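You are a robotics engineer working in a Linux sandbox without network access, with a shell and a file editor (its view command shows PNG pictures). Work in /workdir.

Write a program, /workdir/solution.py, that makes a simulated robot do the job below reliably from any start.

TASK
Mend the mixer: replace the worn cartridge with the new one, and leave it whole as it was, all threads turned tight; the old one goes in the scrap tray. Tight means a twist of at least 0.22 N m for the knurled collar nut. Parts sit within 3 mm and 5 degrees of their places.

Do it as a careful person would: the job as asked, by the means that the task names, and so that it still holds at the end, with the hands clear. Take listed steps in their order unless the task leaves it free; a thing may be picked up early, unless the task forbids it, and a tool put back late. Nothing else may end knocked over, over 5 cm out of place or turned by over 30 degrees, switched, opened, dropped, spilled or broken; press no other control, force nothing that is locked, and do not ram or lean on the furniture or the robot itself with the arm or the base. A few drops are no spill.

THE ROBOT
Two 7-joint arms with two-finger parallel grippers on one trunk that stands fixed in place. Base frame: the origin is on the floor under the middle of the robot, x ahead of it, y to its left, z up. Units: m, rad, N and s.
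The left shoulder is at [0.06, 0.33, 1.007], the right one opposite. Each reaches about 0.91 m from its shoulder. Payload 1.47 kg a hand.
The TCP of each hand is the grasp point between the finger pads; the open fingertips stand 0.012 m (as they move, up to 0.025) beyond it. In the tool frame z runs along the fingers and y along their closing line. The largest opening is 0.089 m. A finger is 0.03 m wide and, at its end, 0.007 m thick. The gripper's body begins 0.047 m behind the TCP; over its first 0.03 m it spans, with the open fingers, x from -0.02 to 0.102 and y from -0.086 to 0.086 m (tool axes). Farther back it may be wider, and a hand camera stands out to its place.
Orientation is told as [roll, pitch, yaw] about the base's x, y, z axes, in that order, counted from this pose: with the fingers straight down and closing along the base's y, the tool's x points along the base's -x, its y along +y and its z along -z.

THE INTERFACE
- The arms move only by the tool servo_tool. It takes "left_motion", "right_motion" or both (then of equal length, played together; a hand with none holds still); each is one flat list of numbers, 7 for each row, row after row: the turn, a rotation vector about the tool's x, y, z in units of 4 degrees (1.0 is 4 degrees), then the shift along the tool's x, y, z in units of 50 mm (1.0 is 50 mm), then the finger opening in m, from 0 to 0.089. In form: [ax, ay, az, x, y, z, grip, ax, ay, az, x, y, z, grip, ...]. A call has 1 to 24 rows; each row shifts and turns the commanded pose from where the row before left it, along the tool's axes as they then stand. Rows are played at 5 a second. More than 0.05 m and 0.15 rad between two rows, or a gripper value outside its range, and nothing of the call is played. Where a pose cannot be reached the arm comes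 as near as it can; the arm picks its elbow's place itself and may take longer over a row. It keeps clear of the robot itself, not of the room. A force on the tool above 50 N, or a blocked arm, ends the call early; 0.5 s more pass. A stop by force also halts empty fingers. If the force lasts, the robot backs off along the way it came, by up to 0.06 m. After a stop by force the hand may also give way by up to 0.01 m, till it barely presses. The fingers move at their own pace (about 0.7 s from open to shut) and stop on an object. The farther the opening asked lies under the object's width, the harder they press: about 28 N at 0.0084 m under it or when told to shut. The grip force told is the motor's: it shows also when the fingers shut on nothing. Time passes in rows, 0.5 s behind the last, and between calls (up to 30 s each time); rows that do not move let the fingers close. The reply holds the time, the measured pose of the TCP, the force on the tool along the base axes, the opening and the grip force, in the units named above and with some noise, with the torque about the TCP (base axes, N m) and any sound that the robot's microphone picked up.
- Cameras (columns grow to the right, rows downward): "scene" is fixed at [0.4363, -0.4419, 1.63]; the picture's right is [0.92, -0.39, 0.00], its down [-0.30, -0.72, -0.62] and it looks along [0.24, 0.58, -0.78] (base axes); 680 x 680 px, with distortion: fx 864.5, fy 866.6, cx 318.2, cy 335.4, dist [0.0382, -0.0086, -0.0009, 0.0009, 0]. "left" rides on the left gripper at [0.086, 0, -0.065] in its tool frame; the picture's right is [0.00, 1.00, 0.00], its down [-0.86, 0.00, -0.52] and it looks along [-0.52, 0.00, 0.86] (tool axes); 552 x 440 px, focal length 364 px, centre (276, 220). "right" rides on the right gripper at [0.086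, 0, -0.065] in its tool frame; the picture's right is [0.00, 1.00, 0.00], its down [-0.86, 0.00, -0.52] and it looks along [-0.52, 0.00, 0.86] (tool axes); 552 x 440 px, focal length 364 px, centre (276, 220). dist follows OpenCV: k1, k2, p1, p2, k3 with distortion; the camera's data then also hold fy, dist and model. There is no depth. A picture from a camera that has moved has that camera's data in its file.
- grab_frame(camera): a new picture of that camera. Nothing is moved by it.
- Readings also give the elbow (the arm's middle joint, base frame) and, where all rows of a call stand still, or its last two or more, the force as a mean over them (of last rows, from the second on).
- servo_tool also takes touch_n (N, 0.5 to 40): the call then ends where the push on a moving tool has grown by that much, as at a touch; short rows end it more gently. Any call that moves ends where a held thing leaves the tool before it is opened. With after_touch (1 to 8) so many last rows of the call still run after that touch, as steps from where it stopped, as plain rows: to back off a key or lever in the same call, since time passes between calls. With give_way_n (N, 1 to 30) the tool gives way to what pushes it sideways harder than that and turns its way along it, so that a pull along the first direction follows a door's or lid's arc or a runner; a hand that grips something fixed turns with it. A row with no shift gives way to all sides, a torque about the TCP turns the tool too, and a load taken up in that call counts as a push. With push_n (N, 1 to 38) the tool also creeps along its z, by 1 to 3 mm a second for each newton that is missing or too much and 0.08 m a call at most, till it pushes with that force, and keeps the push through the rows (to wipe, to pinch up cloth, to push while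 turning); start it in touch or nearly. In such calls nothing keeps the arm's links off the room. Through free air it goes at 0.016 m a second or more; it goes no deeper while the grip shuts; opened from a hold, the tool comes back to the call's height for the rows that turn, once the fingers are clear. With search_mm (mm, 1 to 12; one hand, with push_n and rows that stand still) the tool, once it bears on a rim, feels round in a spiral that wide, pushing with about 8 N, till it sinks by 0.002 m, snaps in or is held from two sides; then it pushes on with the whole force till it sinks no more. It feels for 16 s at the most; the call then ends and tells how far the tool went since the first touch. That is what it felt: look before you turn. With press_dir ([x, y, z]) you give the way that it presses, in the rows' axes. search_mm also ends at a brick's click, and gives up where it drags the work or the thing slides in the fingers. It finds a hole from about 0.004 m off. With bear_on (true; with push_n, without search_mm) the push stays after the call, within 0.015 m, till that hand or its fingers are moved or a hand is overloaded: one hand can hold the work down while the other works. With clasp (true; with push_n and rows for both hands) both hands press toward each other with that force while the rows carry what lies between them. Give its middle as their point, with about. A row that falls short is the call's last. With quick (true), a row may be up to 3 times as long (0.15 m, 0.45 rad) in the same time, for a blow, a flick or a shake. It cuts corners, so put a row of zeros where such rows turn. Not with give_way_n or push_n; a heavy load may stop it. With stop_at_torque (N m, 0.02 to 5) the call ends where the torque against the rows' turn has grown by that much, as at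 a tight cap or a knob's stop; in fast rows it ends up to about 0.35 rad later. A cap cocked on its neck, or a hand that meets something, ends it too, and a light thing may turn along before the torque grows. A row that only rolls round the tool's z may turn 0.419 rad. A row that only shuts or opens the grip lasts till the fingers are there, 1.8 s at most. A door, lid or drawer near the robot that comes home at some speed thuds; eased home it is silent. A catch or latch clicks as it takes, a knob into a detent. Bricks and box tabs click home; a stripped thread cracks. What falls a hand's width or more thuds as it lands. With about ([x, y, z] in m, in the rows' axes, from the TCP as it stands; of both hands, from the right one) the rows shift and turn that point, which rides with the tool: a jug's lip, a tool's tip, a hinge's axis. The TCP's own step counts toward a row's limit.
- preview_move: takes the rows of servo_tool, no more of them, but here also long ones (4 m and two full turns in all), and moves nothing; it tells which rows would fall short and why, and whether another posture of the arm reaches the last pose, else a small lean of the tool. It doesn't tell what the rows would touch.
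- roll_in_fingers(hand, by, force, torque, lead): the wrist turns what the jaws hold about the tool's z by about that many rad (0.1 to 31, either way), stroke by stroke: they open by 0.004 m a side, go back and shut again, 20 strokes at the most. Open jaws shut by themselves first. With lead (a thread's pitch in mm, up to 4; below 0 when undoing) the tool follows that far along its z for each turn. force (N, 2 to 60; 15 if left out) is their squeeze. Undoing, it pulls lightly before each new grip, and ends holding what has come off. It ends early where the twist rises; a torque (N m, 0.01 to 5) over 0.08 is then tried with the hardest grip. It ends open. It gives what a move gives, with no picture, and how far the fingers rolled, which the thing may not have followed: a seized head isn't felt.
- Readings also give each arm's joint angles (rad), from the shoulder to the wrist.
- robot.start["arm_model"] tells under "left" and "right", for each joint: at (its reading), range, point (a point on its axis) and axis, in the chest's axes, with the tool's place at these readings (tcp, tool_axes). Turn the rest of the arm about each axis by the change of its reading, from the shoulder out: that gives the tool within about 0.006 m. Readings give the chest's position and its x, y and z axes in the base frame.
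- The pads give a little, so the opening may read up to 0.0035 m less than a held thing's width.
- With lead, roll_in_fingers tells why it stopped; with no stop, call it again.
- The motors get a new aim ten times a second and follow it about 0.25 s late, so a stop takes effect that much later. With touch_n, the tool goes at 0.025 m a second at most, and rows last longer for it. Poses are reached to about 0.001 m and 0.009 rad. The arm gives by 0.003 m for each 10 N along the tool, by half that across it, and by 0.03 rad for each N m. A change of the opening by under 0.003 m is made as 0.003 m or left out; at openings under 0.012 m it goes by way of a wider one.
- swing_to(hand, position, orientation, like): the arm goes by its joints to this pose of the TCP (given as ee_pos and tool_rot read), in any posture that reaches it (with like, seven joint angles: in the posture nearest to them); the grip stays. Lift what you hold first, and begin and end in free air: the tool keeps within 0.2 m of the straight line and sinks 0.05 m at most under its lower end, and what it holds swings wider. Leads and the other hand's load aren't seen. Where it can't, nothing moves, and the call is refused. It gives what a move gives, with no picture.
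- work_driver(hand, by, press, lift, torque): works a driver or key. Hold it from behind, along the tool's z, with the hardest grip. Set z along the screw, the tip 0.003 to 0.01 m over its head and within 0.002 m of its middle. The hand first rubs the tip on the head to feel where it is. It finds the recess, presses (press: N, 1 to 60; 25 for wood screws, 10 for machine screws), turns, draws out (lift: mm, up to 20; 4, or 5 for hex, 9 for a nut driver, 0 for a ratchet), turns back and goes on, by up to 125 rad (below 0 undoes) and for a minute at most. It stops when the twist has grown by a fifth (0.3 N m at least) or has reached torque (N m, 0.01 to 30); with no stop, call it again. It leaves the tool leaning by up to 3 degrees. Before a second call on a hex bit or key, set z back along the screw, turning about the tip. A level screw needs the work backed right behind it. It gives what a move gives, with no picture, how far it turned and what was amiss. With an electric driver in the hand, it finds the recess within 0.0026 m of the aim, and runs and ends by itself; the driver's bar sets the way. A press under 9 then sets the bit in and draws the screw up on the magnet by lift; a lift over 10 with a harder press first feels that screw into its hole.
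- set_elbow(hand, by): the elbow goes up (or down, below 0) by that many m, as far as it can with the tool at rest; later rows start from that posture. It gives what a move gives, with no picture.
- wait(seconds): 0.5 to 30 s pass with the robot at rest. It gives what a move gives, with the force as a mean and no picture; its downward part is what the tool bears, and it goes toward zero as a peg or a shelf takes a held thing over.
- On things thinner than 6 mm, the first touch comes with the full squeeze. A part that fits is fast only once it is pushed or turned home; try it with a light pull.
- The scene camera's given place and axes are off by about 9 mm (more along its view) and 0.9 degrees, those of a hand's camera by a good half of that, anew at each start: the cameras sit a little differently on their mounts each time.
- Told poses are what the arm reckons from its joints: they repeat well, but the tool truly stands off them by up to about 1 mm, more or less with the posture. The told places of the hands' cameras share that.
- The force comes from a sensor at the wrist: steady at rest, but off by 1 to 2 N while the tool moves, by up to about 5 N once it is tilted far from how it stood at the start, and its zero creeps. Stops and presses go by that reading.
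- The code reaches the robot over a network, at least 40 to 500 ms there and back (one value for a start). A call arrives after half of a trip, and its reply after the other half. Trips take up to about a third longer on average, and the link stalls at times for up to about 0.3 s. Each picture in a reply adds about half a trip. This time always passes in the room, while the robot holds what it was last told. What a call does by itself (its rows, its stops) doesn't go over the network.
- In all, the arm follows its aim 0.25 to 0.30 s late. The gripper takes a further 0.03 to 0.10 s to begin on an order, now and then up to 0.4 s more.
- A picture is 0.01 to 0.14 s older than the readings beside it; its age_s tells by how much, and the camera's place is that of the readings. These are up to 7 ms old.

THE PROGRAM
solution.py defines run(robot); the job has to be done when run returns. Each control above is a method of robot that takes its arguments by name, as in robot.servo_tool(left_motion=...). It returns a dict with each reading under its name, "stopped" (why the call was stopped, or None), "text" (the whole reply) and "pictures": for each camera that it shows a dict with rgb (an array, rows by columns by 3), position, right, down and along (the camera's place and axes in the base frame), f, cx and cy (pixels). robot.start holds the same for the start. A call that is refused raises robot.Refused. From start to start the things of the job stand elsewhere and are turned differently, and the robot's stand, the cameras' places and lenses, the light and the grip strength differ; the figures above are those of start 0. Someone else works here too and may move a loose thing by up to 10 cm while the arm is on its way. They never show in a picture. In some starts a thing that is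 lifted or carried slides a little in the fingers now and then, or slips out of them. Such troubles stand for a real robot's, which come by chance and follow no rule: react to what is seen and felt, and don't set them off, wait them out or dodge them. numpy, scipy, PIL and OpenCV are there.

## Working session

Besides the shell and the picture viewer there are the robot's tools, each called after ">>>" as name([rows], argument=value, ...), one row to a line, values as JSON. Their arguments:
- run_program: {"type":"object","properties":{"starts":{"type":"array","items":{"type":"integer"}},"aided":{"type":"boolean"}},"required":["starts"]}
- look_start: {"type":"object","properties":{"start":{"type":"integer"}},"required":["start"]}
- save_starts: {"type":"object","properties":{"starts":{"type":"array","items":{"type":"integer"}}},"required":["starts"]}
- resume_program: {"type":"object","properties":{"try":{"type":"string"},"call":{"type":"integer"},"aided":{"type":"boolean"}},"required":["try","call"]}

Start 0 reads:
t: 0.0
left_ee_pos: [0.3223, 0.2222, 1.1884]
left_tool_rot: [0.002, 0.0, 0.0]
left_ft_force: [0.0, 0.0, 0.0]
left_ft_torque: [0.0, 0.0, 0.0]
left_finger_gap: 0.0888
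left_finger_force: 0.1
left_joint angles: [1.105, -0.635, -0.4, 1.89, -0.243, 1.841, -2.431]
left_elbow: [0.0182, 0.46, 1.2719]
right_ee_pos: [0.3694, -0.1307, 1.1559]
right_tool_rot: [0.0, 0.0, 0.0]
right_ft_force: [0.0, 0.0, 0.0]
right_ft_torque: [0.0, 0.0, 0.0]
right_finger_gap: 0.0888
right_finger_force: 0.0
right_joint angles: [1.018, -0.353, -0.339, 1.826, -0.115, 1.649, -2.452]
right_elbow: [0.0459, -0.3861, 1.299]
chest position: [0.0001, 0.0001, 1.0069]
chest axes: [[1.0, 0.0, 0.0], [0.0, 1.0, 0.0], [0.0, 0.0, 1.0]]
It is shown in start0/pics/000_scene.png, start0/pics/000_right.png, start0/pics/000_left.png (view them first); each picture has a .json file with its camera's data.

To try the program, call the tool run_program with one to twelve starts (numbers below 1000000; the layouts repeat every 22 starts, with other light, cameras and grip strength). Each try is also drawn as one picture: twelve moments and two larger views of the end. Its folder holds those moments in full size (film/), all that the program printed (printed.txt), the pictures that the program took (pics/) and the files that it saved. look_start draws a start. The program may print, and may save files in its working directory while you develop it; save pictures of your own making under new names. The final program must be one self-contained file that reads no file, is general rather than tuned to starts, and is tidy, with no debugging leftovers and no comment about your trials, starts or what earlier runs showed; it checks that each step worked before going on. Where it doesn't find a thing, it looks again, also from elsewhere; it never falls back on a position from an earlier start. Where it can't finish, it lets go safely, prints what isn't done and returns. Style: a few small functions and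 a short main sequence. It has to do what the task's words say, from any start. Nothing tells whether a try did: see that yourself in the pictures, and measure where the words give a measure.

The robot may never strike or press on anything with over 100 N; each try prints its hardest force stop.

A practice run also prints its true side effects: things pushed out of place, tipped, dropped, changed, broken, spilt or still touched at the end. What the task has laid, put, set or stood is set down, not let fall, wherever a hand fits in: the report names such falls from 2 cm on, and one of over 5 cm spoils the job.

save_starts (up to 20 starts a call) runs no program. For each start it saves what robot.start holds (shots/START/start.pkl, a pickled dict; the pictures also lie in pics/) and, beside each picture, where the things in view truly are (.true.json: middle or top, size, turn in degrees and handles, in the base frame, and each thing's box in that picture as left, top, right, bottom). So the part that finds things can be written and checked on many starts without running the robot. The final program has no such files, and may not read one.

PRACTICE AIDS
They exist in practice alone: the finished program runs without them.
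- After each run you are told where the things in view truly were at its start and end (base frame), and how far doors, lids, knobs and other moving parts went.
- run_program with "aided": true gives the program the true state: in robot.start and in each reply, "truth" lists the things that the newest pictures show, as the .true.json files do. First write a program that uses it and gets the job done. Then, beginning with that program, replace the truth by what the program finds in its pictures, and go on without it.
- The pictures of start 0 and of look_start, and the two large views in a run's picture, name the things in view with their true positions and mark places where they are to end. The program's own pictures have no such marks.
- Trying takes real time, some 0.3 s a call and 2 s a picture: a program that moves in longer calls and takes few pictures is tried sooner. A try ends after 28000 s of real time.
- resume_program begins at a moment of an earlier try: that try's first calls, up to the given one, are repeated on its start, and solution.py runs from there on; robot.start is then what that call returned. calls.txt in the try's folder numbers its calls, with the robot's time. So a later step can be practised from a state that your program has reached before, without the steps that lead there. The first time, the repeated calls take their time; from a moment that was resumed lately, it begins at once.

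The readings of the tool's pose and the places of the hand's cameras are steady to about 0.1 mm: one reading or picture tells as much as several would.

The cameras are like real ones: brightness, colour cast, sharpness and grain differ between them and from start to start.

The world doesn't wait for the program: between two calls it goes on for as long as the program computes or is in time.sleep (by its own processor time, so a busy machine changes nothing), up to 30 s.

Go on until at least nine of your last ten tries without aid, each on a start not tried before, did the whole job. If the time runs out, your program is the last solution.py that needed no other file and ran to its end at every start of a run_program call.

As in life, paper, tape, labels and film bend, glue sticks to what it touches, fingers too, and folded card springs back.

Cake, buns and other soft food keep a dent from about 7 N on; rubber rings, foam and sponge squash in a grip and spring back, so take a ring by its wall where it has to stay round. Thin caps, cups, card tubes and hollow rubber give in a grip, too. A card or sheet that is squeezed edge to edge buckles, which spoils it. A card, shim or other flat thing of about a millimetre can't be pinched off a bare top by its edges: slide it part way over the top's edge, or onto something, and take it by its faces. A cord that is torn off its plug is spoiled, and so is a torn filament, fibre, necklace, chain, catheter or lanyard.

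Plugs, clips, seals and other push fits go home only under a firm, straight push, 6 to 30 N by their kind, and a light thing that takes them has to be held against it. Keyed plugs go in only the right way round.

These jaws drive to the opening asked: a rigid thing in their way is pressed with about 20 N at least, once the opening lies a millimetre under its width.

```bash
cd /workdir; ls -laR . | head -50; cat start0/pics/*.json; nproc; free -g; python3 -c "import cv2, scipy, numpy; print(cv2.__version__, scipy.__version__, numpy.__version__)"
```

```text
.:
total 16
drwxr-xr-x  4 agent agent 4096 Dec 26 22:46 .
drwxr-xr-x 22 root  root  4096 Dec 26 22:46 ..
drwxr-xr-x  2 agent agent 4096 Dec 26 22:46 pics
drwxr-xr-x  3 agent agent 4096 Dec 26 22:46 start0

./pics:
total 8
drwxr-xr-x 2 agent agent 4096 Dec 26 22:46 .
drwxr-xr-x 4 agent agent 4096 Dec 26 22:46 ..

./start0:
total 12
drwxr-xr-x 3 agent agent 4096 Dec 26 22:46 .
drwxr-xr-x 4 agent agent 4096 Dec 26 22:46 ..
drwxr-xr-x 2 agent agent 4096 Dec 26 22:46 pics

./start0/pics:
total 1308
drwxr-xr-x 2 agent agent   4096 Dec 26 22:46 .
drwxr-xr-x 3 agent agent   4096 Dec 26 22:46 ..
-rw-r--r-- 1 agent agent    189 Jan  1  1970 000_left.json
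-rw-r--r-- 1 agent agent 355046 Jan  1  1970 000_left.png
-rw-r--r-- 1 agent agent    196 Jan  1  1970 000_right.json
-rw-r--r-- 1 agent agent 291878 Jan  1  1970 000_right.png
-rw-r--r-- 1 agent agent    276 Jan  1  1970 000_scene.json
-rw-r--r-- 1 agent agent 666384 Jan  1  1970 000_scene.png
{"position": [0.2354, 0.2223, 1.2531], "right": [0.0, 1.0, 0.0023], "down": [0.856, -0.0012, 0.5169], "along": [0.5169, 0.002, -0.856], "f": 364.5, "cx": 276.0, "cy": 220.0, "age_s": 0.037}{"position": [0.2828, -0.1301, 1.2202], "right": [0.0001, 1.0, 0.0013], "down": [0.8559, -0.0007, 0.5173], "along": [0.5173, 0.0011, -0.8559], "f": 364.5, "cx": 276.0, "cy": 220.0, "age_s": 0.038}{"position": [0.4363, -0.4419, 1.63], "right": [0.9214, -0.3887, 0.0], "down": [-0.3037, -0.7198, -0.6242], "along": [0.2426, 0.5751, -0.7812], "f": 864.5, "cx": 318.2, "cy": 335.4, "fy": 866.6, "dist": [0.0382, -0.0086, -0.0009, 0.0009, 0], "model": "radial", "age_s": 0.052}2
               total        used        free      shared  buff/cache   available
Mem:               3           0           3           0           0           3
Swap:              0           0           0
4.12.0 1.16.1 2.3.5
```

View /workdir/start0/pics/000_scene.png

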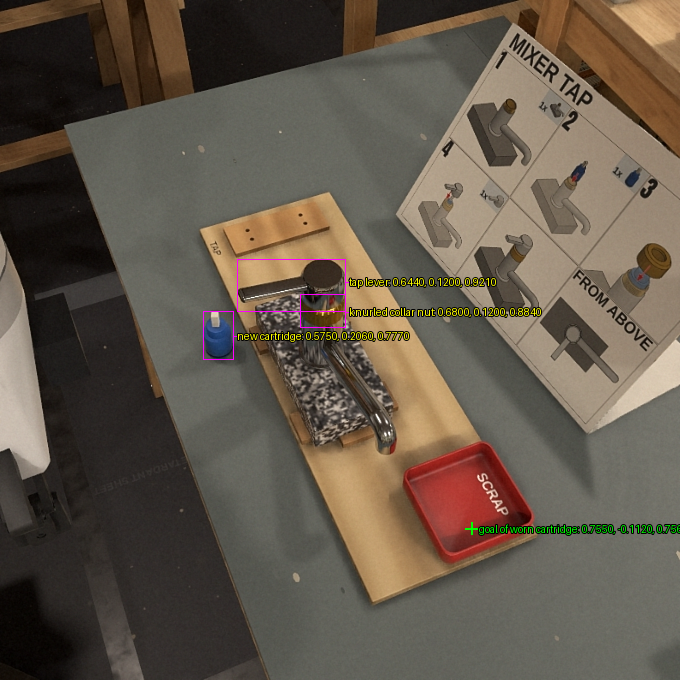

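View /workdir/start0/pics/000_right.png

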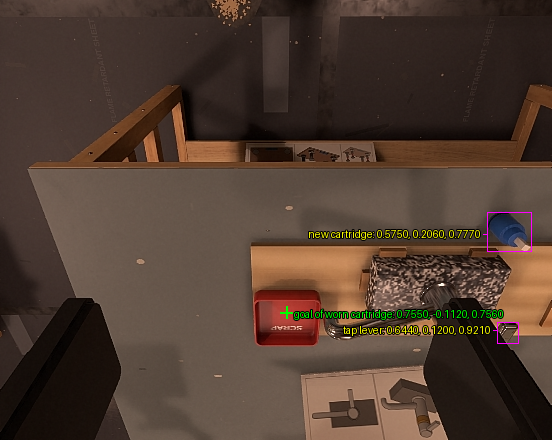

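View /workdir/start0/pics/000_left.png

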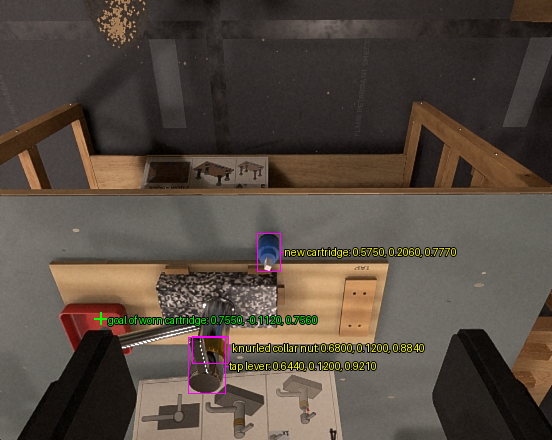

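>>> save_starts(starts=[0,1,2,3,4,5,6,7,8,9,10,11])

```text
shots/0: start.pkl, pics/000_scene.true.json, pics/000_right.true.json, pics/000_left.true.json
shots/1: start.pkl, pics/000_scene.true.json, pics/000_right.true.json, pics/000_left.true.json
shots/2: start.pkl, pics/000_scene.true.json, pics/000_right.true.json, pics/000_left.true.json
shots/3: start.pkl, pics/000_scene.true.json, pics/000_right.true.json, pics/000_left.true.json
shots/4: start.pkl, pics/000_scene.true.json, pics/000_right.true.json, pics/000_left.true.json
shots/5: start.pkl, pics/000_scene.true.json, pics/000_right.true.json, pics/000_left.true.json
shots/6: start.pkl, pics/000_scene.true.json, pics/000_right.true.json, pics/000_left.true.json
shots/7: start.pkl, pics/000_scene.true.json, pics/000_right.true.json, pics/000_left.true.json
shots/8: start.pkl, pics/000_scene.true.json, pics/000_right.true.json, pics/000_left.true.json
shots/9: start.pkl, pics/000_scene.true.json, pics/000_right.true.json, pics/000_left.true.json
shots/10: start.pkl, pics/000_scene.true.json, pics/000_right.true.json, pics/000_left.true.json
shots/11: start.pkl, pics/000_scene.true.json, pics/000_right.true.json, pics/000_left.true.json
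```

```bash
cd /workdir; python3 -c "
from PIL import Image
im=Image.open('start0/pics/000_scene.png'); im.crop((390,10,680,440)).resize((1160,1720),Image.LANCZOS).save('/tmp/a.png')
im.crop((180,180,440,480)).resize((1040,1200),Image.LANCZOS).save('/tmp/b.png')"
```

```text
(no output)
```

View /tmp/a.png

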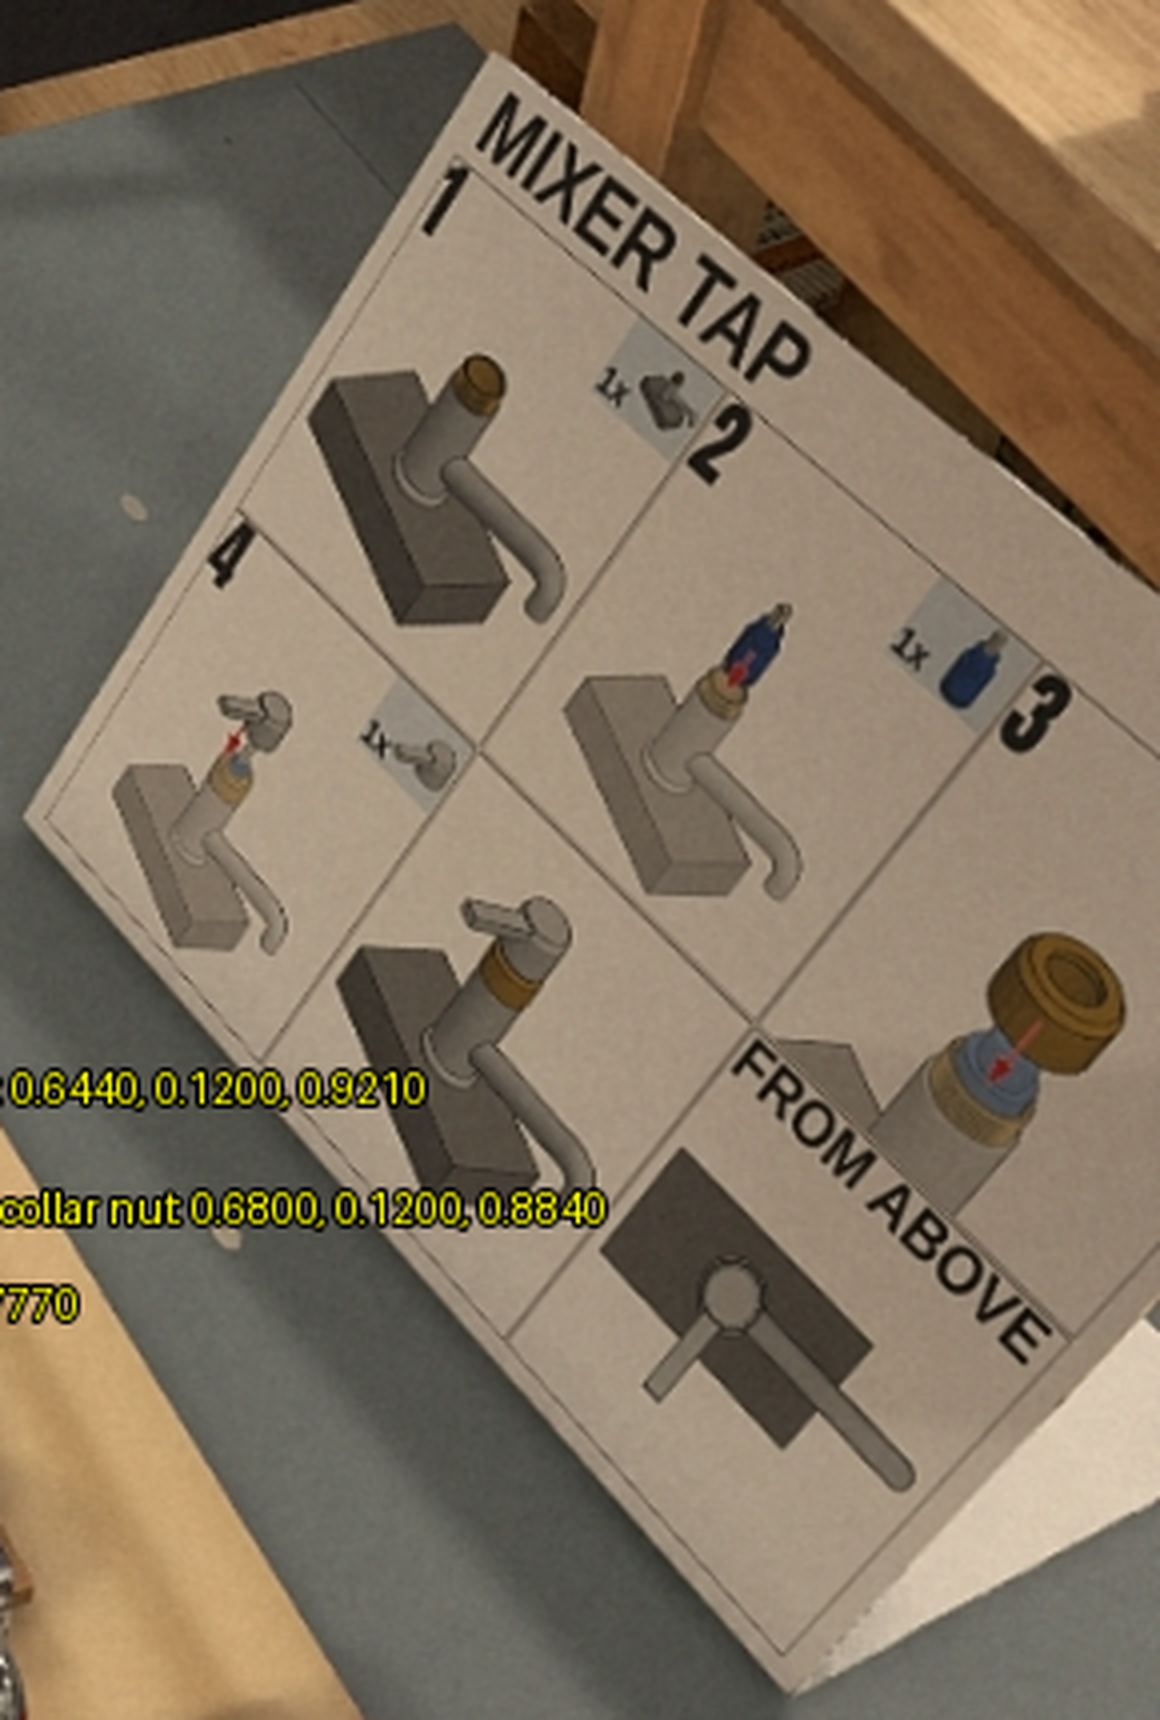

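```bash
cd /workdir; ls -R shots/0; cat shots/0/pics/*.true.json; python3 -c "
import pickle
d=pickle.load(open('shots/0/start.pkl','rb'))
for k,v in d.items():
    if k!='pictures': print(k,v)
for k,v in d['pictures'].items():
    print(k,{a:b for a,b in v.items() if a!='rgb'})
"
```

```text
shots/0:
pics
start.pkl

shots/0/pics:
000_left.json
000_left.png
000_left.true.json
000_right.json
000_right.png
000_right.true.json
000_scene.json
000_scene.png
000_scene.true.json
{"time_s": 0.0, "things": [{"name": "new cartridge", "centre": [0.575, 0.206, 0.777], "size": [0.035, 0.035, 0.074], "yaw": -23.0, "tilt": 0, "foot_top_z": [0.74, 0.814], "box": [257, 233, 280, 271]}, {"name": "knurled collar nut", "centre": [0.68, 0.12, 0.884], "size": [0.051, 0.051, 0.024], "yaw": -90.0, "tilt": 0, "foot_top_z": [0.872, 0.896], "box": [192, 336, 228, 363]}, {"name": "tap lever", "centre": [0.644, 0.12, 0.921], "size": [0.048, 0.12, 0.044], "yaw": -90.0, "tilt": 0, "foot_top_z": [0.899, 0.943], "box": [188, 337, 225, 393]}, {"name": "scrap tray inside", "top": [0.755, -0.112, 0.756], "size": [0.1, 0.1], "yaw": -90.0}]}{"time_s": 0.0, "things": [{"name": "new cartridge", "centre": [0.575, 0.206, 0.777], "size": [0.035, 0.035, 0.074], "yaw": -23.0, "tilt": 0, "foot_top_z": [0.74, 0.814], "box": [487, 212, 531, 251]}, {"name": "knurled collar nut", "centre": [0.68, 0.12, 0.884], "size": [0.051, 0.051, 0.024], "yaw": -90.0, "tilt": 0, "foot_top_z": [0.872, 0.896]}, {"name": "tap lever", "centre": [0.644, 0.12, 0.921], "size": [0.048, 0.12, 0.044], "yaw": -90.0, "tilt": 0, "foot_top_z": [0.899, 0.943], "box": [497, 322, 518, 343]}, {"name": "scrap tray inside", "top": [0.755, -0.112, 0.756], "size": [0.1, 0.1], "yaw": -90.0}]}{"time_s": 0.0, "things": [{"name": "new cartridge", "centre": [0.575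, 0.206, 0.777], "size": [0.035, 0.035, 0.074], "yaw": -23.0, "tilt": 0, "foot_top_z": [0.74, 0.814], "box": [203, 311, 233, 359]}, {"name": "knurled collar nut", "centre": [0.68, 0.12, 0.884], "size": [0.051, 0.051, 0.024], "yaw": -90.0, "tilt": 0, "foot_top_z": [0.872, 0.896], "box": [300, 294, 345, 327]}, {"name": "tap lever", "centre": [0.644, 0.12, 0.921], "size": [0.048, 0.12, 0.044], "yaw": -90.0, "tilt": 0, "foot_top_z": [0.899, 0.943], "box": [237, 259, 345, 311]}, {"name": "scrap tray inside", "top": [0.755, -0.112, 0.756], "size": [0.1, 0.1], "yaw": -90.0}]}stopped None
text t: 0.0
left_ee_pos: [0.3223, 0.2222, 1.1884]
left_tool_rot: [0.002, 0.0, 0.0]
left_ft_force: [0.0, 0.0, 0.0]
left_ft_torque: [0.0, 0.0, 0.0]
left_finger_gap: 0.0888
left_finger_force: 0.1
left_joint angles: [1.105, -0.635, -0.4, 1.89, -0.243, 1.841, -2.431]
left_elbow: [0.0182, 0.46, 1.2719]
right_ee_pos: [0.3694, -0.1307, 1.1559]
right_tool_rot: [0.0, 0.0, 0.0]
right_ft_force: [0.0, 0.0, 0.0]
right_ft_torque: [0.0, 0.0, 0.0]
right_finger_gap: 0.0888
right_finger_force: 0.0
right_joint angles: [1.018, -0.353, -0.339, 1.826, -0.115, 1.649, -2.452]
right_elbow: [0.0459, -0.3861, 1.299]
chest position: [0.0001, 0.0001, 1.0069]
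chest axes: [[1.0, 0.0, 0.0], [0.0, 1.0, 0.0], [0.0, 0.0, 1.0]]
t 0.0
left_ee_pos [0.3223, 0.2222, 1.1884]
left_tool_rot [0.002, 0.0, 0.0]
left_ft_force [0.0, 0.0, 0.0]
left_ft_torque [0.0, 0.0, 0.0]
left_finger_gap 0.0888
left_finger_force 0.1
left_joint angles [1.105, -0.635, -0.4, 1.89, -0.243, 1.841, -2.431]
left_elbow [0.0182, 0.46, 1.2719]
right_ee_pos [0.3694, -0.1307, 1.1559]
right_tool_rot [0.0, 0.0, 0.0]
right_ft_force [0.0, 0.0, 0.0]
right_ft_torque [0.0, 0.0, 0.0]
right_finger_gap 0.0888
right_finger_force 0.0
right_joint angles [1.018, -0.353, -0.339, 1.826, -0.115, 1.649, -2.452]
right_elbow [0.0459, -0.3861, 1.299]
chest position [0.0001, 0.0001, 1.0069]
chest axes [[1.0, 0.0, 0.0], [0.0, 1.0, 0.0], [0.0, 0.0, 1.0]]
arm_model {'left': {'at': [1.10497, -0.63495, -0.40003, 1.88967, -0.2433, 1.84167, -2.43124], 'range': [[-3.05433, 3.05433], [-2.02458, 2.05949], [-3.05433, 3.05433], [-0.05236, 3.15905], [-3.05433, 3.05433], [-1.65806, 3.10669], [-3.05433, 3.05433]], 'point': [[0.06, 0.33, 0.0], [0.06, 0.33, 0.0], [-0.0181, 0.4853, 0.2359], [0.0177, 0.4597, 0.2646], [0.2647, 0.2714, 0.4284], [0.2647, 0.2714, 0.4284], [0.3223, 0.2219, 0.3313]], 'axis': [[0.0, 0.0, -1.0], [0.8934, 0.4492, 0.0], [0.2665, -0.5299, -0.8051], [0.6821, 0.6938, -0.231], [-0.7302, 0.6291, -0.2665], [0.6524, 0.7578, 0.0013], [0.0, -0.0017, 1.0]], 'slides': [False, False, False, False, False, False, False], 'tcp': [0.3223, 0.2222, 0.1815], 'tool_axes': [[-1.0, 0.0004, 0.0], [0.0004, 1.0, 0.0017], [0.0, 0.0017, -1.0]]}, 'right': {'at': [1.01718, -0.35291, -0.3379, 1.82596, -0.11484, 1.64864, -2.45166], 'range': [[-3.05433, 3.05433], [-2.02458, 2.05949], [-3.05433, 3.05433], [-0.05236, 3.15905], [-3.05433, 3.05433], [-1.65806, 3.10669], [-3.05433, 3.05433]], 'point': [[0.06, -0.33, 0.0], [0.06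, -0.33, 0.0], [0.0068, -0.4162, 0.2749], [0.046, -0.3858, 0.2921], [0.3104, -0.1793, 0.3958], [0.3104, -0.1793, 0.3958], [0.3691, -0.1308, 0.2988]], 'axis': [[0.0, 0.0, 1.0], [-0.8506, 0.5257, 0.0], [-0.1817, -0.294, 0.9384], [-0.639, 0.7607, 0.1146], [0.7691, 0.6342, 0.0787], [-0.6362, 0.7715, 0.0003], [0.0005, 0.0009, -1.0]], 'slides': [False, False, False, False, False, False, False], 'tcp': [0.3692, -0.1307, 0.149], 'tool_axes': [[-1.0, 0.0003, -0.0005], [0.0003, 1.0, 0.0009], [0.0005, 0.0009, -1.0]]}}
scene {'position': array([ 0.4363, -0.4419,  1.63  ]), 'right': array([ 0.9214, -0.3887,  0.    ]), 'down': array([-0.3037, -0.7198, -0.6242]), 'along': array([ 0.2426,  0.5751, -0.7812]), 'f': 864.5, 'cx': 318.2, 'cy': 335.4, 'fy': 866.6, 'dist': array([ 0.0382, -0.0086, -0.0009,  0.0009,  0.    ]), 'model': 'radial', 'age_s': 0.052}
right {'position': array([ 0.2828, -0.1301,  1.2202]), 'right': array([1.0e-04, 1.0e+00, 1.3e-03]), 'down': array([ 8.559e-01, -7.000e-04,  5.173e-01]), 'along': array([ 0.5173,  0.0011, -0.8559]), 'f': 364.5, 'cx': 276.0, 'cy': 220.0, 'age_s': 0.038}
left {'position': array([0.2354, 0.2223, 1.2531]), 'right': array([0.    , 1.    , 0.0023]), 'down': array([ 0.856 , -0.0012,  0.5169]), 'along': array([ 0.5169,  0.002 , -0.856 ]), 'f': 364.5, 'cx': 276.0, 'cy': 220.0, 'age_s': 0.037}
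```

>>> save_starts(starts=[12,13,14,15,16,17,18,19,20,21])

```text
shots/12: start.pkl, pics/000_scene.true.json, pics/000_right.true.json, pics/000_left.true.json
shots/13: start.pkl, pics/000_scene.true.json, pics/000_right.true.json, pics/000_left.true.json
shots/14: start.pkl, pics/000_scene.true.json, pics/000_right.true.json, pics/000_left.true.json
shots/15: start.pkl, pics/000_scene.true.json, pics/000_right.true.json, pics/000_left.true.json
shots/16: start.pkl, pics/000_scene.true.json, pics/000_right.true.json, pics/000_left.true.json
shots/17: start.pkl, pics/000_scene.true.json, pics/000_right.true.json, pics/000_left.true.json
shots/18: start.pkl, pics/000_scene.true.json, pics/000_right.true.json, pics/000_left.true.json
shots/19: start.pkl, pics/000_scene.true.json, pics/000_right.true.json, pics/000_left.true.json
shots/20: start.pkl, pics/000_scene.true.json, pics/000_right.true.json, pics/000_left.true.json
shots/21: start.pkl, pics/000_scene.true.json, pics/000_right.true.json, pics/000_left.true.json
```

```bash
cd /workdir; cat > /tmp/ov.py <<'E'
import pickle, json, numpy as np
from PIL import Image, ImageDraw
for part,rng in enumerate([range(0,12),range(12,22)]):
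    W=Image.new('RGB',(4*500,3*500))
    for i,s in enumerate(rng):
        d=pickle.load(open(f'shots/{s}/start.pkl','rb'))
        im=Image.fromarray(d['pictures']['scene']['rgb']).resize((500,500))
        ImageDraw.Draw(im).text((5,5),str(s),fill=(255,255,0))
        W.paste(im,((i%4)*500,(i//4)*500))
    W.save(f'/tmp/ov{part}.png')
for s in range(22):
    d=pickle.load(open(f'shots/{s}/start.pkl','rb'))
    t=json.load(open(f'shots/{s}/pics/000_scene.true.json'))
    print(s,d['left_ee_pos'],d['right_ee_pos'],d['chest position'],d['pictures']['scene']['position'],d['pictures']['scene']['rgb'].shape)
    for th in t['things']: print('    ',{k:v for k,v in th.items() if k not in('box',)})
E
python3 /tmp/ov.py
```

```text
0 [0.3223, 0.2222, 1.1884] [0.3694, -0.1307, 1.1559] [0.0001, 0.0001, 1.0069] [ 0.4363 -0.4419  1.63  ] (680, 680, 3)
     {'name': 'new cartridge', 'centre': [0.575, 0.206, 0.777], 'size': [0.035, 0.035, 0.074], 'yaw': -23.0, 'tilt': 0, 'foot_top_z': [0.74, 0.814]}
     {'name': 'knurled collar nut', 'centre': [0.68, 0.12, 0.884], 'size': [0.051, 0.051, 0.024], 'yaw': -90.0, 'tilt': 0, 'foot_top_z': [0.872, 0.896]}
     {'name': 'tap lever', 'centre': [0.644, 0.12, 0.921], 'size': [0.048, 0.12, 0.044], 'yaw': -90.0, 'tilt': 0, 'foot_top_z': [0.899, 0.943]}
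     {'name': 'scrap tray inside', 'top': [0.755, -0.112, 0.756], 'size': [0.1, 0.1], 'yaw': -90.0}
1 [0.3598, 0.155, 1.1199] [0.3731, -0.1199, 1.0897] [0.0001, -0.0001, 1.0071] [ 0.2497 -0.5154  1.9175] (680, 680, 3)
     {'name': 'new cartridge', 'centre': [0.556, 0.276, 0.758], 'size': [0.035, 0.035, 0.074], 'yaw': -93.0, 'tilt': 90, 'foot_top_z': [0.736, 0.779]}
     {'name': 'knurled collar nut', 'centre': [0.68, 0.07, 0.884], 'size': [0.051, 0.051, 0.024], 'yaw': -90.0, 'tilt': 0, 'foot_top_z': [0.872, 0.896]}
     {'name': 'tap lever', 'centre': [0.644, 0.07, 0.921], 'size': [0.048, 0.12, 0.044], 'yaw': -90.0, 'tilt': 0, 'foot_top_z': [0.899, 0.943]}
     {'name': 'scrap tray inside', 'top': [0.755, -0.162, 0.756], 'size': [0.1, 0.1], 'yaw': -90.0}
2 [0.3998, 0.2335, 1.1538] [0.3745, -0.1146, 1.0974] [-0.0001, -0.0001, 1.007] [ 0.3483 -0.8315  1.692 ] (680, 680, 3)
     {'name': 'new cartridge', 'centre': [0.681, 0.233, 0.789], 'size': [0.035, 0.035, 0.074], 'yaw': 108.0, 'tilt': 0, 'foot_top_z': [0.752, 0.826]}
     {'name': 'knurled collar nut', 'centre': [0.68, 0.07, 0.884], 'size': [0.051, 0.051, 0.024], 'yaw': -90.0, 'tilt': 0, 'foot_top_z': [0.872, 0.896]}
     {'name': 'tap lever', 'centre': [0.644, 0.07, 0.921], 'size': [0.048, 0.12, 0.044], 'yaw': -90.0, 'tilt': 0, 'foot_top_z': [0.899, 0.943]}
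     {'name': 'scrap tray inside', 'top': [0.755, -0.162, 0.756], 'size': [0.1, 0.1], 'yaw': -90.0}
3 [0.3529, 0.1697, 1.1141] [0.3653, -0.1417, 1.1651] [-0.0, -0.0002, 1.0071] [ 0.1553 -0.6487  1.8761] (680, 680, 3)
     {'name': 'new cartridge', 'centre': [0.572, 0.121, 0.777], 'size': [0.035, 0.035, 0.074], 'yaw': 122.0, 'tilt': 0, 'foot_top_z': [0.74, 0.814]}
     {'name': 'knurled collar nut', 'centre': [0.68, 0.07, 0.884], 'size': [0.051, 0.051, 0.024], 'yaw': -90.0, 'tilt': 0, 'foot_top_z': [0.872, 0.896]}
     {'name': 'tap lever', 'centre': [0.644, 0.07, 0.921], 'size': [0.048, 0.12, 0.044], 'yaw': -90.0, 'tilt': 0, 'foot_top_z': [0.899, 0.943]}
     {'name': 'scrap tray inside', 'top': [0.755, -0.162, 0.756], 'size': [0.1, 0.1], 'yaw': -90.0}
4 [0.3894, 0.2509, 1.0876] [0.3175, -0.0386, 1.1816] [0.0002, -0.0, 1.007] [0.6226 0.8757 1.4403] (680, 680, 3)
     {'name': 'new cartridge', 'centre': [0.561, 0.371, 0.757], 'size': [0.035, 0.035, 0.074], 'yaw': 94.0, 'tilt': 90, 'foot_top_z': [0.734, 0.781]}
     {'name': 'knurled collar nut', 'centre': [0.68, 0.12, 0.884], 'size': [0.051, 0.051, 0.024], 'yaw': -90.0, 'tilt': 0, 'foot_top_z': [0.872, 0.896]}
     {'name': 'tap lever', 'centre': [0.644, 0.12, 0.921], 'size': [0.048, 0.12, 0.044], 'yaw': -90.0, 'tilt': 0, 'foot_top_z': [0.899, 0.943]}
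     {'name': 'scrap tray inside', 'top': [0.755, -0.112, 0.756], 'size': [0.1, 0.1], 'yaw': -90.0}
     {'name': 'mixer tap', 'centre': [0.68, 0.076, 0.819], 'size': [0.287, 0.1, 0.134], 'yaw': -90.0, 'tilt': 0, 'foot_top_z': [0.752, 0.886]}
5 [0.3433, 0.1881, 1.1341] [0.3742, -0.1142, 1.1537] [-0.0, -0.0, 1.0068] [ 0.2869 -0.5571  1.4922] (680, 680, 3)
     {'name': 'new cartridge', 'centre': [0.57, 0.207, 0.777], 'size': [0.035, 0.035, 0.074], 'yaw': 88.0, 'tilt': 0, 'foot_top_z': [0.74, 0.814]}
     {'name': 'knurled collar nut', 'centre': [0.68, 0.07, 0.884], 'size': [0.051, 0.051, 0.024], 'yaw': -90.0, 'tilt': 0, 'foot_top_z': [0.872, 0.896]}
     {'name': 'tap lever', 'centre': [0.644, 0.07, 0.921], 'size': [0.048, 0.12, 0.044], 'yaw': -90.0, 'tilt': 0, 'foot_top_z': [0.899, 0.943]}
     {'name': 'scrap tray inside', 'top': [0.755, -0.162, 0.756], 'size': [0.1, 0.1], 'yaw': -90.0}
6 [0.3535, 0.1686, 1.1244] [0.3789, -0.0991, 1.132] [0.0, -0.0, 1.0069] [ 0.2809 -0.5167  1.4185] (680, 680, 3)
     {'name': 'new cartridge', 'centre': [0.574, 0.312, 0.757], 'size': [0.035, 0.035, 0.074], 'yaw': 79.0, 'tilt': 90, 'foot_top_z': [0.734, 0.781]}
     {'name': 'knurled collar nut', 'centre': [0.68, 0.07, 0.884], 'size': [0.051, 0.051, 0.024], 'yaw': -90.0, 'tilt': 0, 'foot_top_z': [0.872, 0.896]}
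     {'name': 'tap lever', 'centre': [0.644, 0.07, 0.921], 'size': [0.048, 0.12, 0.044], 'yaw': -90.0, 'tilt': 0, 'foot_top_z': [0.899, 0.943]}
     {'name': 'scrap tray inside', 'top': [0.755, -0.162, 0.756], 'size': [0.1, 0.1], 'yaw': -90.0}
7 [0.3682, 0.2808, 1.092] [0.3811, -0.0901, 1.1835] [-0.0001, 0.0001, 1.007] [0.5212 0.786  1.4571] (680, 680, 3)
     {'name': 'new cartridge', 'centre': [0.579, 0.266, 0.777], 'size': [0.035, 0.035, 0.074], 'yaw': 152.0, 'tilt': 0, 'foot_top_z': [0.74, 0.814]}
     {'name': 'knurled collar nut', 'centre': [0.68, 0.12, 0.884], 'size': [0.051, 0.051, 0.024], 'yaw': -90.0, 'tilt': 0, 'foot_top_z': [0.872, 0.896]}
     {'name': 'tap lever', 'centre': [0.644, 0.12, 0.921], 'size': [0.048, 0.12, 0.044], 'yaw': -90.0, 'tilt': 0, 'foot_top_z': [0.899, 0.943]}
     {'name': 'scrap tray inside', 'top': [0.755, -0.112, 0.756], 'size': [0.1, 0.1], 'yaw': -90.0}
8 [0.3654, 0.2839, 1.1174] [0.3896, -0.0409, 1.0846] [0.0, 0.0001, 1.007] [0.7057 0.7859 1.5342] (680, 680, 3)
     {'name': 'new cartridge', 'centre': [0.576, 0.379, 0.757], 'size': [0.035, 0.035, 0.074], 'yaw': -79.0, 'tilt': 90, 'foot_top_z': [0.734, 0.781]}
     {'name': 'knurled collar nut', 'centre': [0.68, 0.17, 0.884], 'size': [0.051, 0.051, 0.024], 'yaw': -90.0, 'tilt': 0, 'foot_top_z': [0.872, 0.896]}
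     {'name': 'tap lever', 'centre': [0.644, 0.17, 0.921], 'size': [0.048, 0.12, 0.044], 'yaw': -90.0, 'tilt': 0, 'foot_top_z': [0.899, 0.943]}
     {'name': 'scrap tray inside', 'top': [0.755, -0.062, 0.756], 'size': [0.1, 0.1], 'yaw': -90.0}
9 [0.3854, 0.2563, 1.1378] [0.3861, -0.0641, 1.1458] [-0.0, 0.0001, 1.0073] [ 0.36   -0.4542  1.4805] (680, 680, 3)
     {'name': 'new cartridge', 'centre': [0.585, 0.43, 0.777], 'size': [0.035, 0.035, 0.074], 'yaw': -129.0, 'tilt': 0, 'foot_top_z': [0.74, 0.814]}
     {'name': 'knurled collar nut', 'centre': [0.68, 0.17, 0.884], 'size': [0.051, 0.051, 0.024], 'yaw': -90.0, 'tilt': 0, 'foot_top_z': [0.872, 0.896]}
     {'name': 'tap lever', 'centre': [0.644, 0.17, 0.921], 'size': [0.048, 0.12, 0.044], 'yaw': -90.0, 'tilt': 0, 'foot_top_z': [0.899, 0.943]}
     {'name': 'scrap tray inside', 'top': [0.755, -0.062, 0.756], 'size': [0.1, 0.1], 'yaw': -90.0}
10 [0.383, 0.2592, 1.0979] [0.3842, -0.076, 1.1205] [0.0, -0.0001, 1.0069] [ 0.2661 -0.525   1.8459] (680, 680, 3)
     {'name': 'new cartridge', 'centre': [0.672, 0.337, 0.789], 'size': [0.035, 0.035, 0.074], 'yaw': -8.0, 'tilt': 0, 'foot_top_z': [0.752, 0.826]}
     {'name': 'knurled collar nut', 'centre': [0.68, 0.17, 0.884], 'size': [0.051, 0.051, 0.024], 'yaw': -90.0, 'tilt': 0, 'foot_top_z': [0.872, 0.896]}
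     {'name': 'tap lever', 'centre': [0.644, 0.17, 0.921], 'size': [0.048, 0.12, 0.044], 'yaw': -90.0, 'tilt': 0, 'foot_top_z': [0.899, 0.943]}
     {'name': 'scrap tray inside', 'top': [0.755, -0.062, 0.756], 'size': [0.1, 0.1], 'yaw': -90.0}
     {'name': 'mixer tap', 'centre': [0.68, 0.126, 0.819], 'size': [0.287, 0.1, 0.134], 'yaw': -90.0, 'tilt': 0, 'foot_top_z': [0.752, 0.886]}
11 [0.3535, 0.1691, 1.1282] [0.3745, -0.1155, 1.1143] [0.0, 0.0001, 1.007] [ 0.403  -0.6348  1.4593] (680, 680, 3)
     {'name': 'new cartridge', 'centre': [0.569, 0.224, 0.777], 'size': [0.035, 0.035, 0.074], 'yaw': 163.0, 'tilt': 0, 'foot_top_z': [0.74, 0.814]}
     {'name': 'knurled collar nut', 'centre': [0.68, 0.07, 0.884], 'size': [0.051, 0.051, 0.024], 'yaw': -90.0, 'tilt': 0, 'foot_top_z': [0.872, 0.896]}
     {'name': 'tap lever', 'centre': [0.644, 0.07, 0.921], 'size': [0.048, 0.12, 0.044], 'yaw': -90.0, 'tilt': 0, 'foot_top_z': [0.899, 0.943]}
     {'name': 'scrap tray inside', 'top': [0.755, -0.162, 0.756], 'size': [0.1, 0.1], 'yaw': -90.0}
12 [0.357, 0.1617, 1.1643] [0.361, -0.1517, 1.0849] [-0.0, -0.0, 1.0071] [ 0.0349 -0.769   1.6483] (680, 680, 3)
     {'name': 'new cartridge', 'centre': [0.729, 0.241, 0.789], 'size': [0.035, 0.035, 0.074], 'yaw': 138.0, 'tilt': 0, 'foot_top_z': [0.752, 0.826]}
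     {'name': 'knurled collar nut', 'centre': [0.68, 0.07, 0.884], 'size': [0.051, 0.051, 0.024], 'yaw': -90.0, 'tilt': 0, 'foot_top_z': [0.872, 0.896]}
     {'name': 'tap lever', 'centre': [0.644, 0.07, 0.921], 'size': [0.048, 0.12, 0.044], 'yaw': -90.0, 'tilt': 0, 'foot_top_z': [0.899, 0.943]}
     {'name': 'scrap tray inside', 'top': [0.755, -0.162, 0.756], 'size': [0.1, 0.1], 'yaw': -90.0}
13 [0.3372, 0.1993, 1.1217] [0.3686, -0.1297, 1.1138] [0.0001, -0.0, 1.007] [ 0.397  -0.3771  1.6498] (680, 680, 3)
     {'name': 'new cartridge', 'centre': [0.578, 0.287, 0.777], 'size': [0.035, 0.035, 0.074], 'yaw': -109.0, 'tilt': 0, 'foot_top_z': [0.74, 0.814]}
     {'name': 'knurled collar nut', 'centre': [0.68, 0.07, 0.884], 'size': [0.051, 0.051, 0.024], 'yaw': -90.0, 'tilt': 0, 'foot_top_z': [0.872, 0.896]}
     {'name': 'tap lever', 'centre': [0.644, 0.07, 0.921], 'size': [0.048, 0.12, 0.044], 'yaw': -90.0, 'tilt': 0, 'foot_top_z': [0.899, 0.943]}
     {'name': 'scrap tray inside', 'top': [0.755, -0.162, 0.756], 'size': [0.1, 0.1], 'yaw': -90.0}
14 [0.4003, 0.2325, 1.1076] [0.3713, -0.1247, 1.0941] [0.0, 0.0002, 1.007] [ 0.473  -0.8118  1.7559] (680, 680, 3)
     {'name': 'new cartridge', 'centre': [0.643, 0.214, 0.789], 'size': [0.035, 0.035, 0.074], 'yaw': 135.0, 'tilt': 0, 'foot_top_z': [0.752, 0.826]}
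     {'name': 'knurled collar nut', 'centre': [0.68, 0.07, 0.884], 'size': [0.051, 0.051, 0.024], 'yaw': -90.0, 'tilt': 0, 'foot_top_z': [0.872, 0.896]}
     {'name': 'tap lever', 'centre': [0.644, 0.07, 0.921], 'size': [0.048, 0.12, 0.044], 'yaw': -90.0, 'tilt': 0, 'foot_top_z': [0.899, 0.943]}
     {'name': 'scrap tray inside', 'top': [0.755, -0.162, 0.756], 'size': [0.1, 0.1], 'yaw': -90.0}
15 [0.319, 0.2277, 1.1501] [0.3829, -0.0819, 1.119] [-0.0, 0.0001, 1.0071] [0.496  0.7552 1.6051] (680, 680, 3)
     {'name': 'new cartridge', 'centre': [0.578, 0.28, 0.777], 'size': [0.035, 0.035, 0.074], 'yaw': -140.0, 'tilt': 0, 'foot_top_z': [0.74, 0.814]}
     {'name': 'knurled collar nut', 'centre': [0.68, 0.17, 0.884], 'size': [0.051, 0.051, 0.024], 'yaw': -90.0, 'tilt': 0, 'foot_top_z': [0.872, 0.896]}
     {'name': 'tap lever', 'centre': [0.644, 0.17, 0.921], 'size': [0.048, 0.12, 0.044], 'yaw': -90.0, 'tilt': 0, 'foot_top_z': [0.899, 0.943]}
     {'name': 'scrap tray inside', 'top': [0.755, -0.062, 0.756], 'size': [0.1, 0.1], 'yaw': -90.0}
16 [0.3269, 0.2164, 1.1747] [0.3801, -0.0944, 1.1679] [-0.0002, -0.0, 1.0069] [ 0.0238 -0.6832  1.674 ] (680, 680, 3)
     {'name': 'new cartridge', 'centre': [0.59, 0.311, 0.777], 'size': [0.035, 0.035, 0.074], 'yaw': -139.0, 'tilt': 0, 'foot_top_z': [0.74, 0.814]}
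     {'name': 'knurled collar nut', 'centre': [0.68, 0.07, 0.884], 'size': [0.051, 0.051, 0.024], 'yaw': -90.0, 'tilt': 0, 'foot_top_z': [0.872, 0.896]}
     {'name': 'tap lever', 'centre': [0.644, 0.07, 0.921], 'size': [0.048, 0.12, 0.044], 'yaw': -90.0, 'tilt': 0, 'foot_top_z': [0.899, 0.943]}
     {'name': 'scrap tray inside', 'top': [0.755, -0.162, 0.756], 'size': [0.1, 0.1], 'yaw': -90.0}
17 [0.35, 0.1767, 1.1884] [0.3702, -0.1281, 1.1461] [0.0, -0.0, 1.0068] [ 0.3926 -0.5248  1.5646] (680, 680, 3)
     {'name': 'new cartridge', 'centre': [0.718, 0.207, 0.789], 'size': [0.035, 0.035, 0.074], 'yaw': 62.0, 'tilt': 0, 'foot_top_z': [0.752, 0.826]}
     {'name': 'knurled collar nut', 'centre': [0.68, 0.07, 0.884], 'size': [0.051, 0.051, 0.024], 'yaw': -90.0, 'tilt': 0, 'foot_top_z': [0.872, 0.896]}
     {'name': 'tap lever', 'centre': [0.644, 0.07, 0.921], 'size': [0.048, 0.12, 0.044], 'yaw': -90.0, 'tilt': 0, 'foot_top_z': [0.899, 0.943]}
     {'name': 'scrap tray inside', 'top': [0.755, -0.162, 0.756], 'size': [0.1, 0.1], 'yaw': -90.0}
18 [0.3995, 0.2333, 1.1095] [0.3758, -0.1109, 1.1248] [-0.0, -0.0001, 1.0071] [ 0.4703 -0.4359  1.6203] (680, 680, 3)
     {'name': 'new cartridge', 'centre': [0.659, 0.219, 0.789], 'size': [0.035, 0.035, 0.074], 'yaw': -127.0, 'tilt': 0, 'foot_top_z': [0.752, 0.826]}
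     {'name': 'knurled collar nut', 'centre': [0.68, 0.07, 0.884], 'size': [0.051, 0.051, 0.024], 'yaw': -90.0, 'tilt': 0, 'foot_top_z': [0.872, 0.896]}
     {'name': 'tap lever', 'centre': [0.644, 0.07, 0.921], 'size': [0.048, 0.12, 0.044], 'yaw': -90.0, 'tilt': 0, 'foot_top_z': [0.899, 0.943]}
     {'name': 'scrap tray inside', 'top': [0.755, -0.162, 0.756], 'size': [0.1, 0.1], 'yaw': -90.0}
19 [0.3425, 0.1887, 1.1873] [0.3708, -0.1246, 1.0957] [-0.0001, 0.0001, 1.007] [ 0.3487 -0.5728  1.4193] (680, 680, 3)
     {'name': 'new cartridge', 'centre': [0.561, 0.283, 0.757], 'size': [0.035, 0.035, 0.074], 'yaw': -93.0, 'tilt': 90, 'foot_top_z': [0.734, 0.781]}
     {'name': 'knurled collar nut', 'centre': [0.68, 0.07, 0.884], 'size': [0.051, 0.051, 0.024], 'yaw': -90.0, 'tilt': 0, 'foot_top_z': [0.872, 0.896]}
     {'name': 'tap lever', 'centre': [0.644, 0.07, 0.921], 'size': [0.048, 0.12, 0.044], 'yaw': -90.0, 'tilt': 0, 'foot_top_z': [0.899, 0.943]}
     {'name': 'scrap tray inside', 'top': [0.755, -0.162, 0.756], 'size': [0.1, 0.1], 'yaw': -90.0}
20 [0.353, 0.1696, 1.1001] [0.361, -0.1512, 1.1296] [-0.0001, -0.0, 1.0069] [ 0.4032 -0.7426  1.8308] (680, 680, 3)
     {'name': 'new cartridge', 'centre': [0.569, 0.221, 0.777], 'size': [0.035, 0.035, 0.074], 'yaw': 58.0, 'tilt': 0, 'foot_top_z': [0.74, 0.814]}
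     {'name': 'knurled collar nut', 'centre': [0.68, 0.07, 0.884], 'size': [0.051, 0.051, 0.024], 'yaw': -90.0, 'tilt': 0, 'foot_top_z': [0.872, 0.896]}
     {'name': 'tap lever', 'centre': [0.644, 0.07, 0.921], 'size': [0.048, 0.12, 0.044], 'yaw': -90.0, 'tilt': 0, 'foot_top_z': [0.899, 0.943]}
     {'name': 'scrap tray inside', 'top': [0.755, -0.162, 0.756], 'size': [0.1, 0.1], 'yaw': -90.0}
21 [0.34, 0.1945, 1.1587] [0.3681, -0.1331, 1.1346] [-0.0, 0.0001, 1.0068] [ 0.2657 -0.6076  1.3919] (680, 680, 3)
     {'name': 'new cartridge', 'centre': [0.627, 0.232, 0.789], 'size': [0.035, 0.035, 0.074], 'yaw': 93.0, 'tilt': 0, 'foot_top_z': [0.752, 0.826]}
     {'name': 'knurled collar nut', 'centre': [0.68, 0.07, 0.884], 'size': [0.051, 0.051, 0.024], 'yaw': -90.0, 'tilt': 0, 'foot_top_z': [0.872, 0.896]}
     {'name': 'tap lever', 'centre': [0.644, 0.07, 0.921], 'size': [0.048, 0.12, 0.044], 'yaw': -90.0, 'tilt': 0, 'foot_top_z': [0.899, 0.943]}
     {'name': 'scrap tray inside', 'top': [0.755, -0.162, 0.756], 'size': [0.1, 0.1], 'yaw': -90.0}
```

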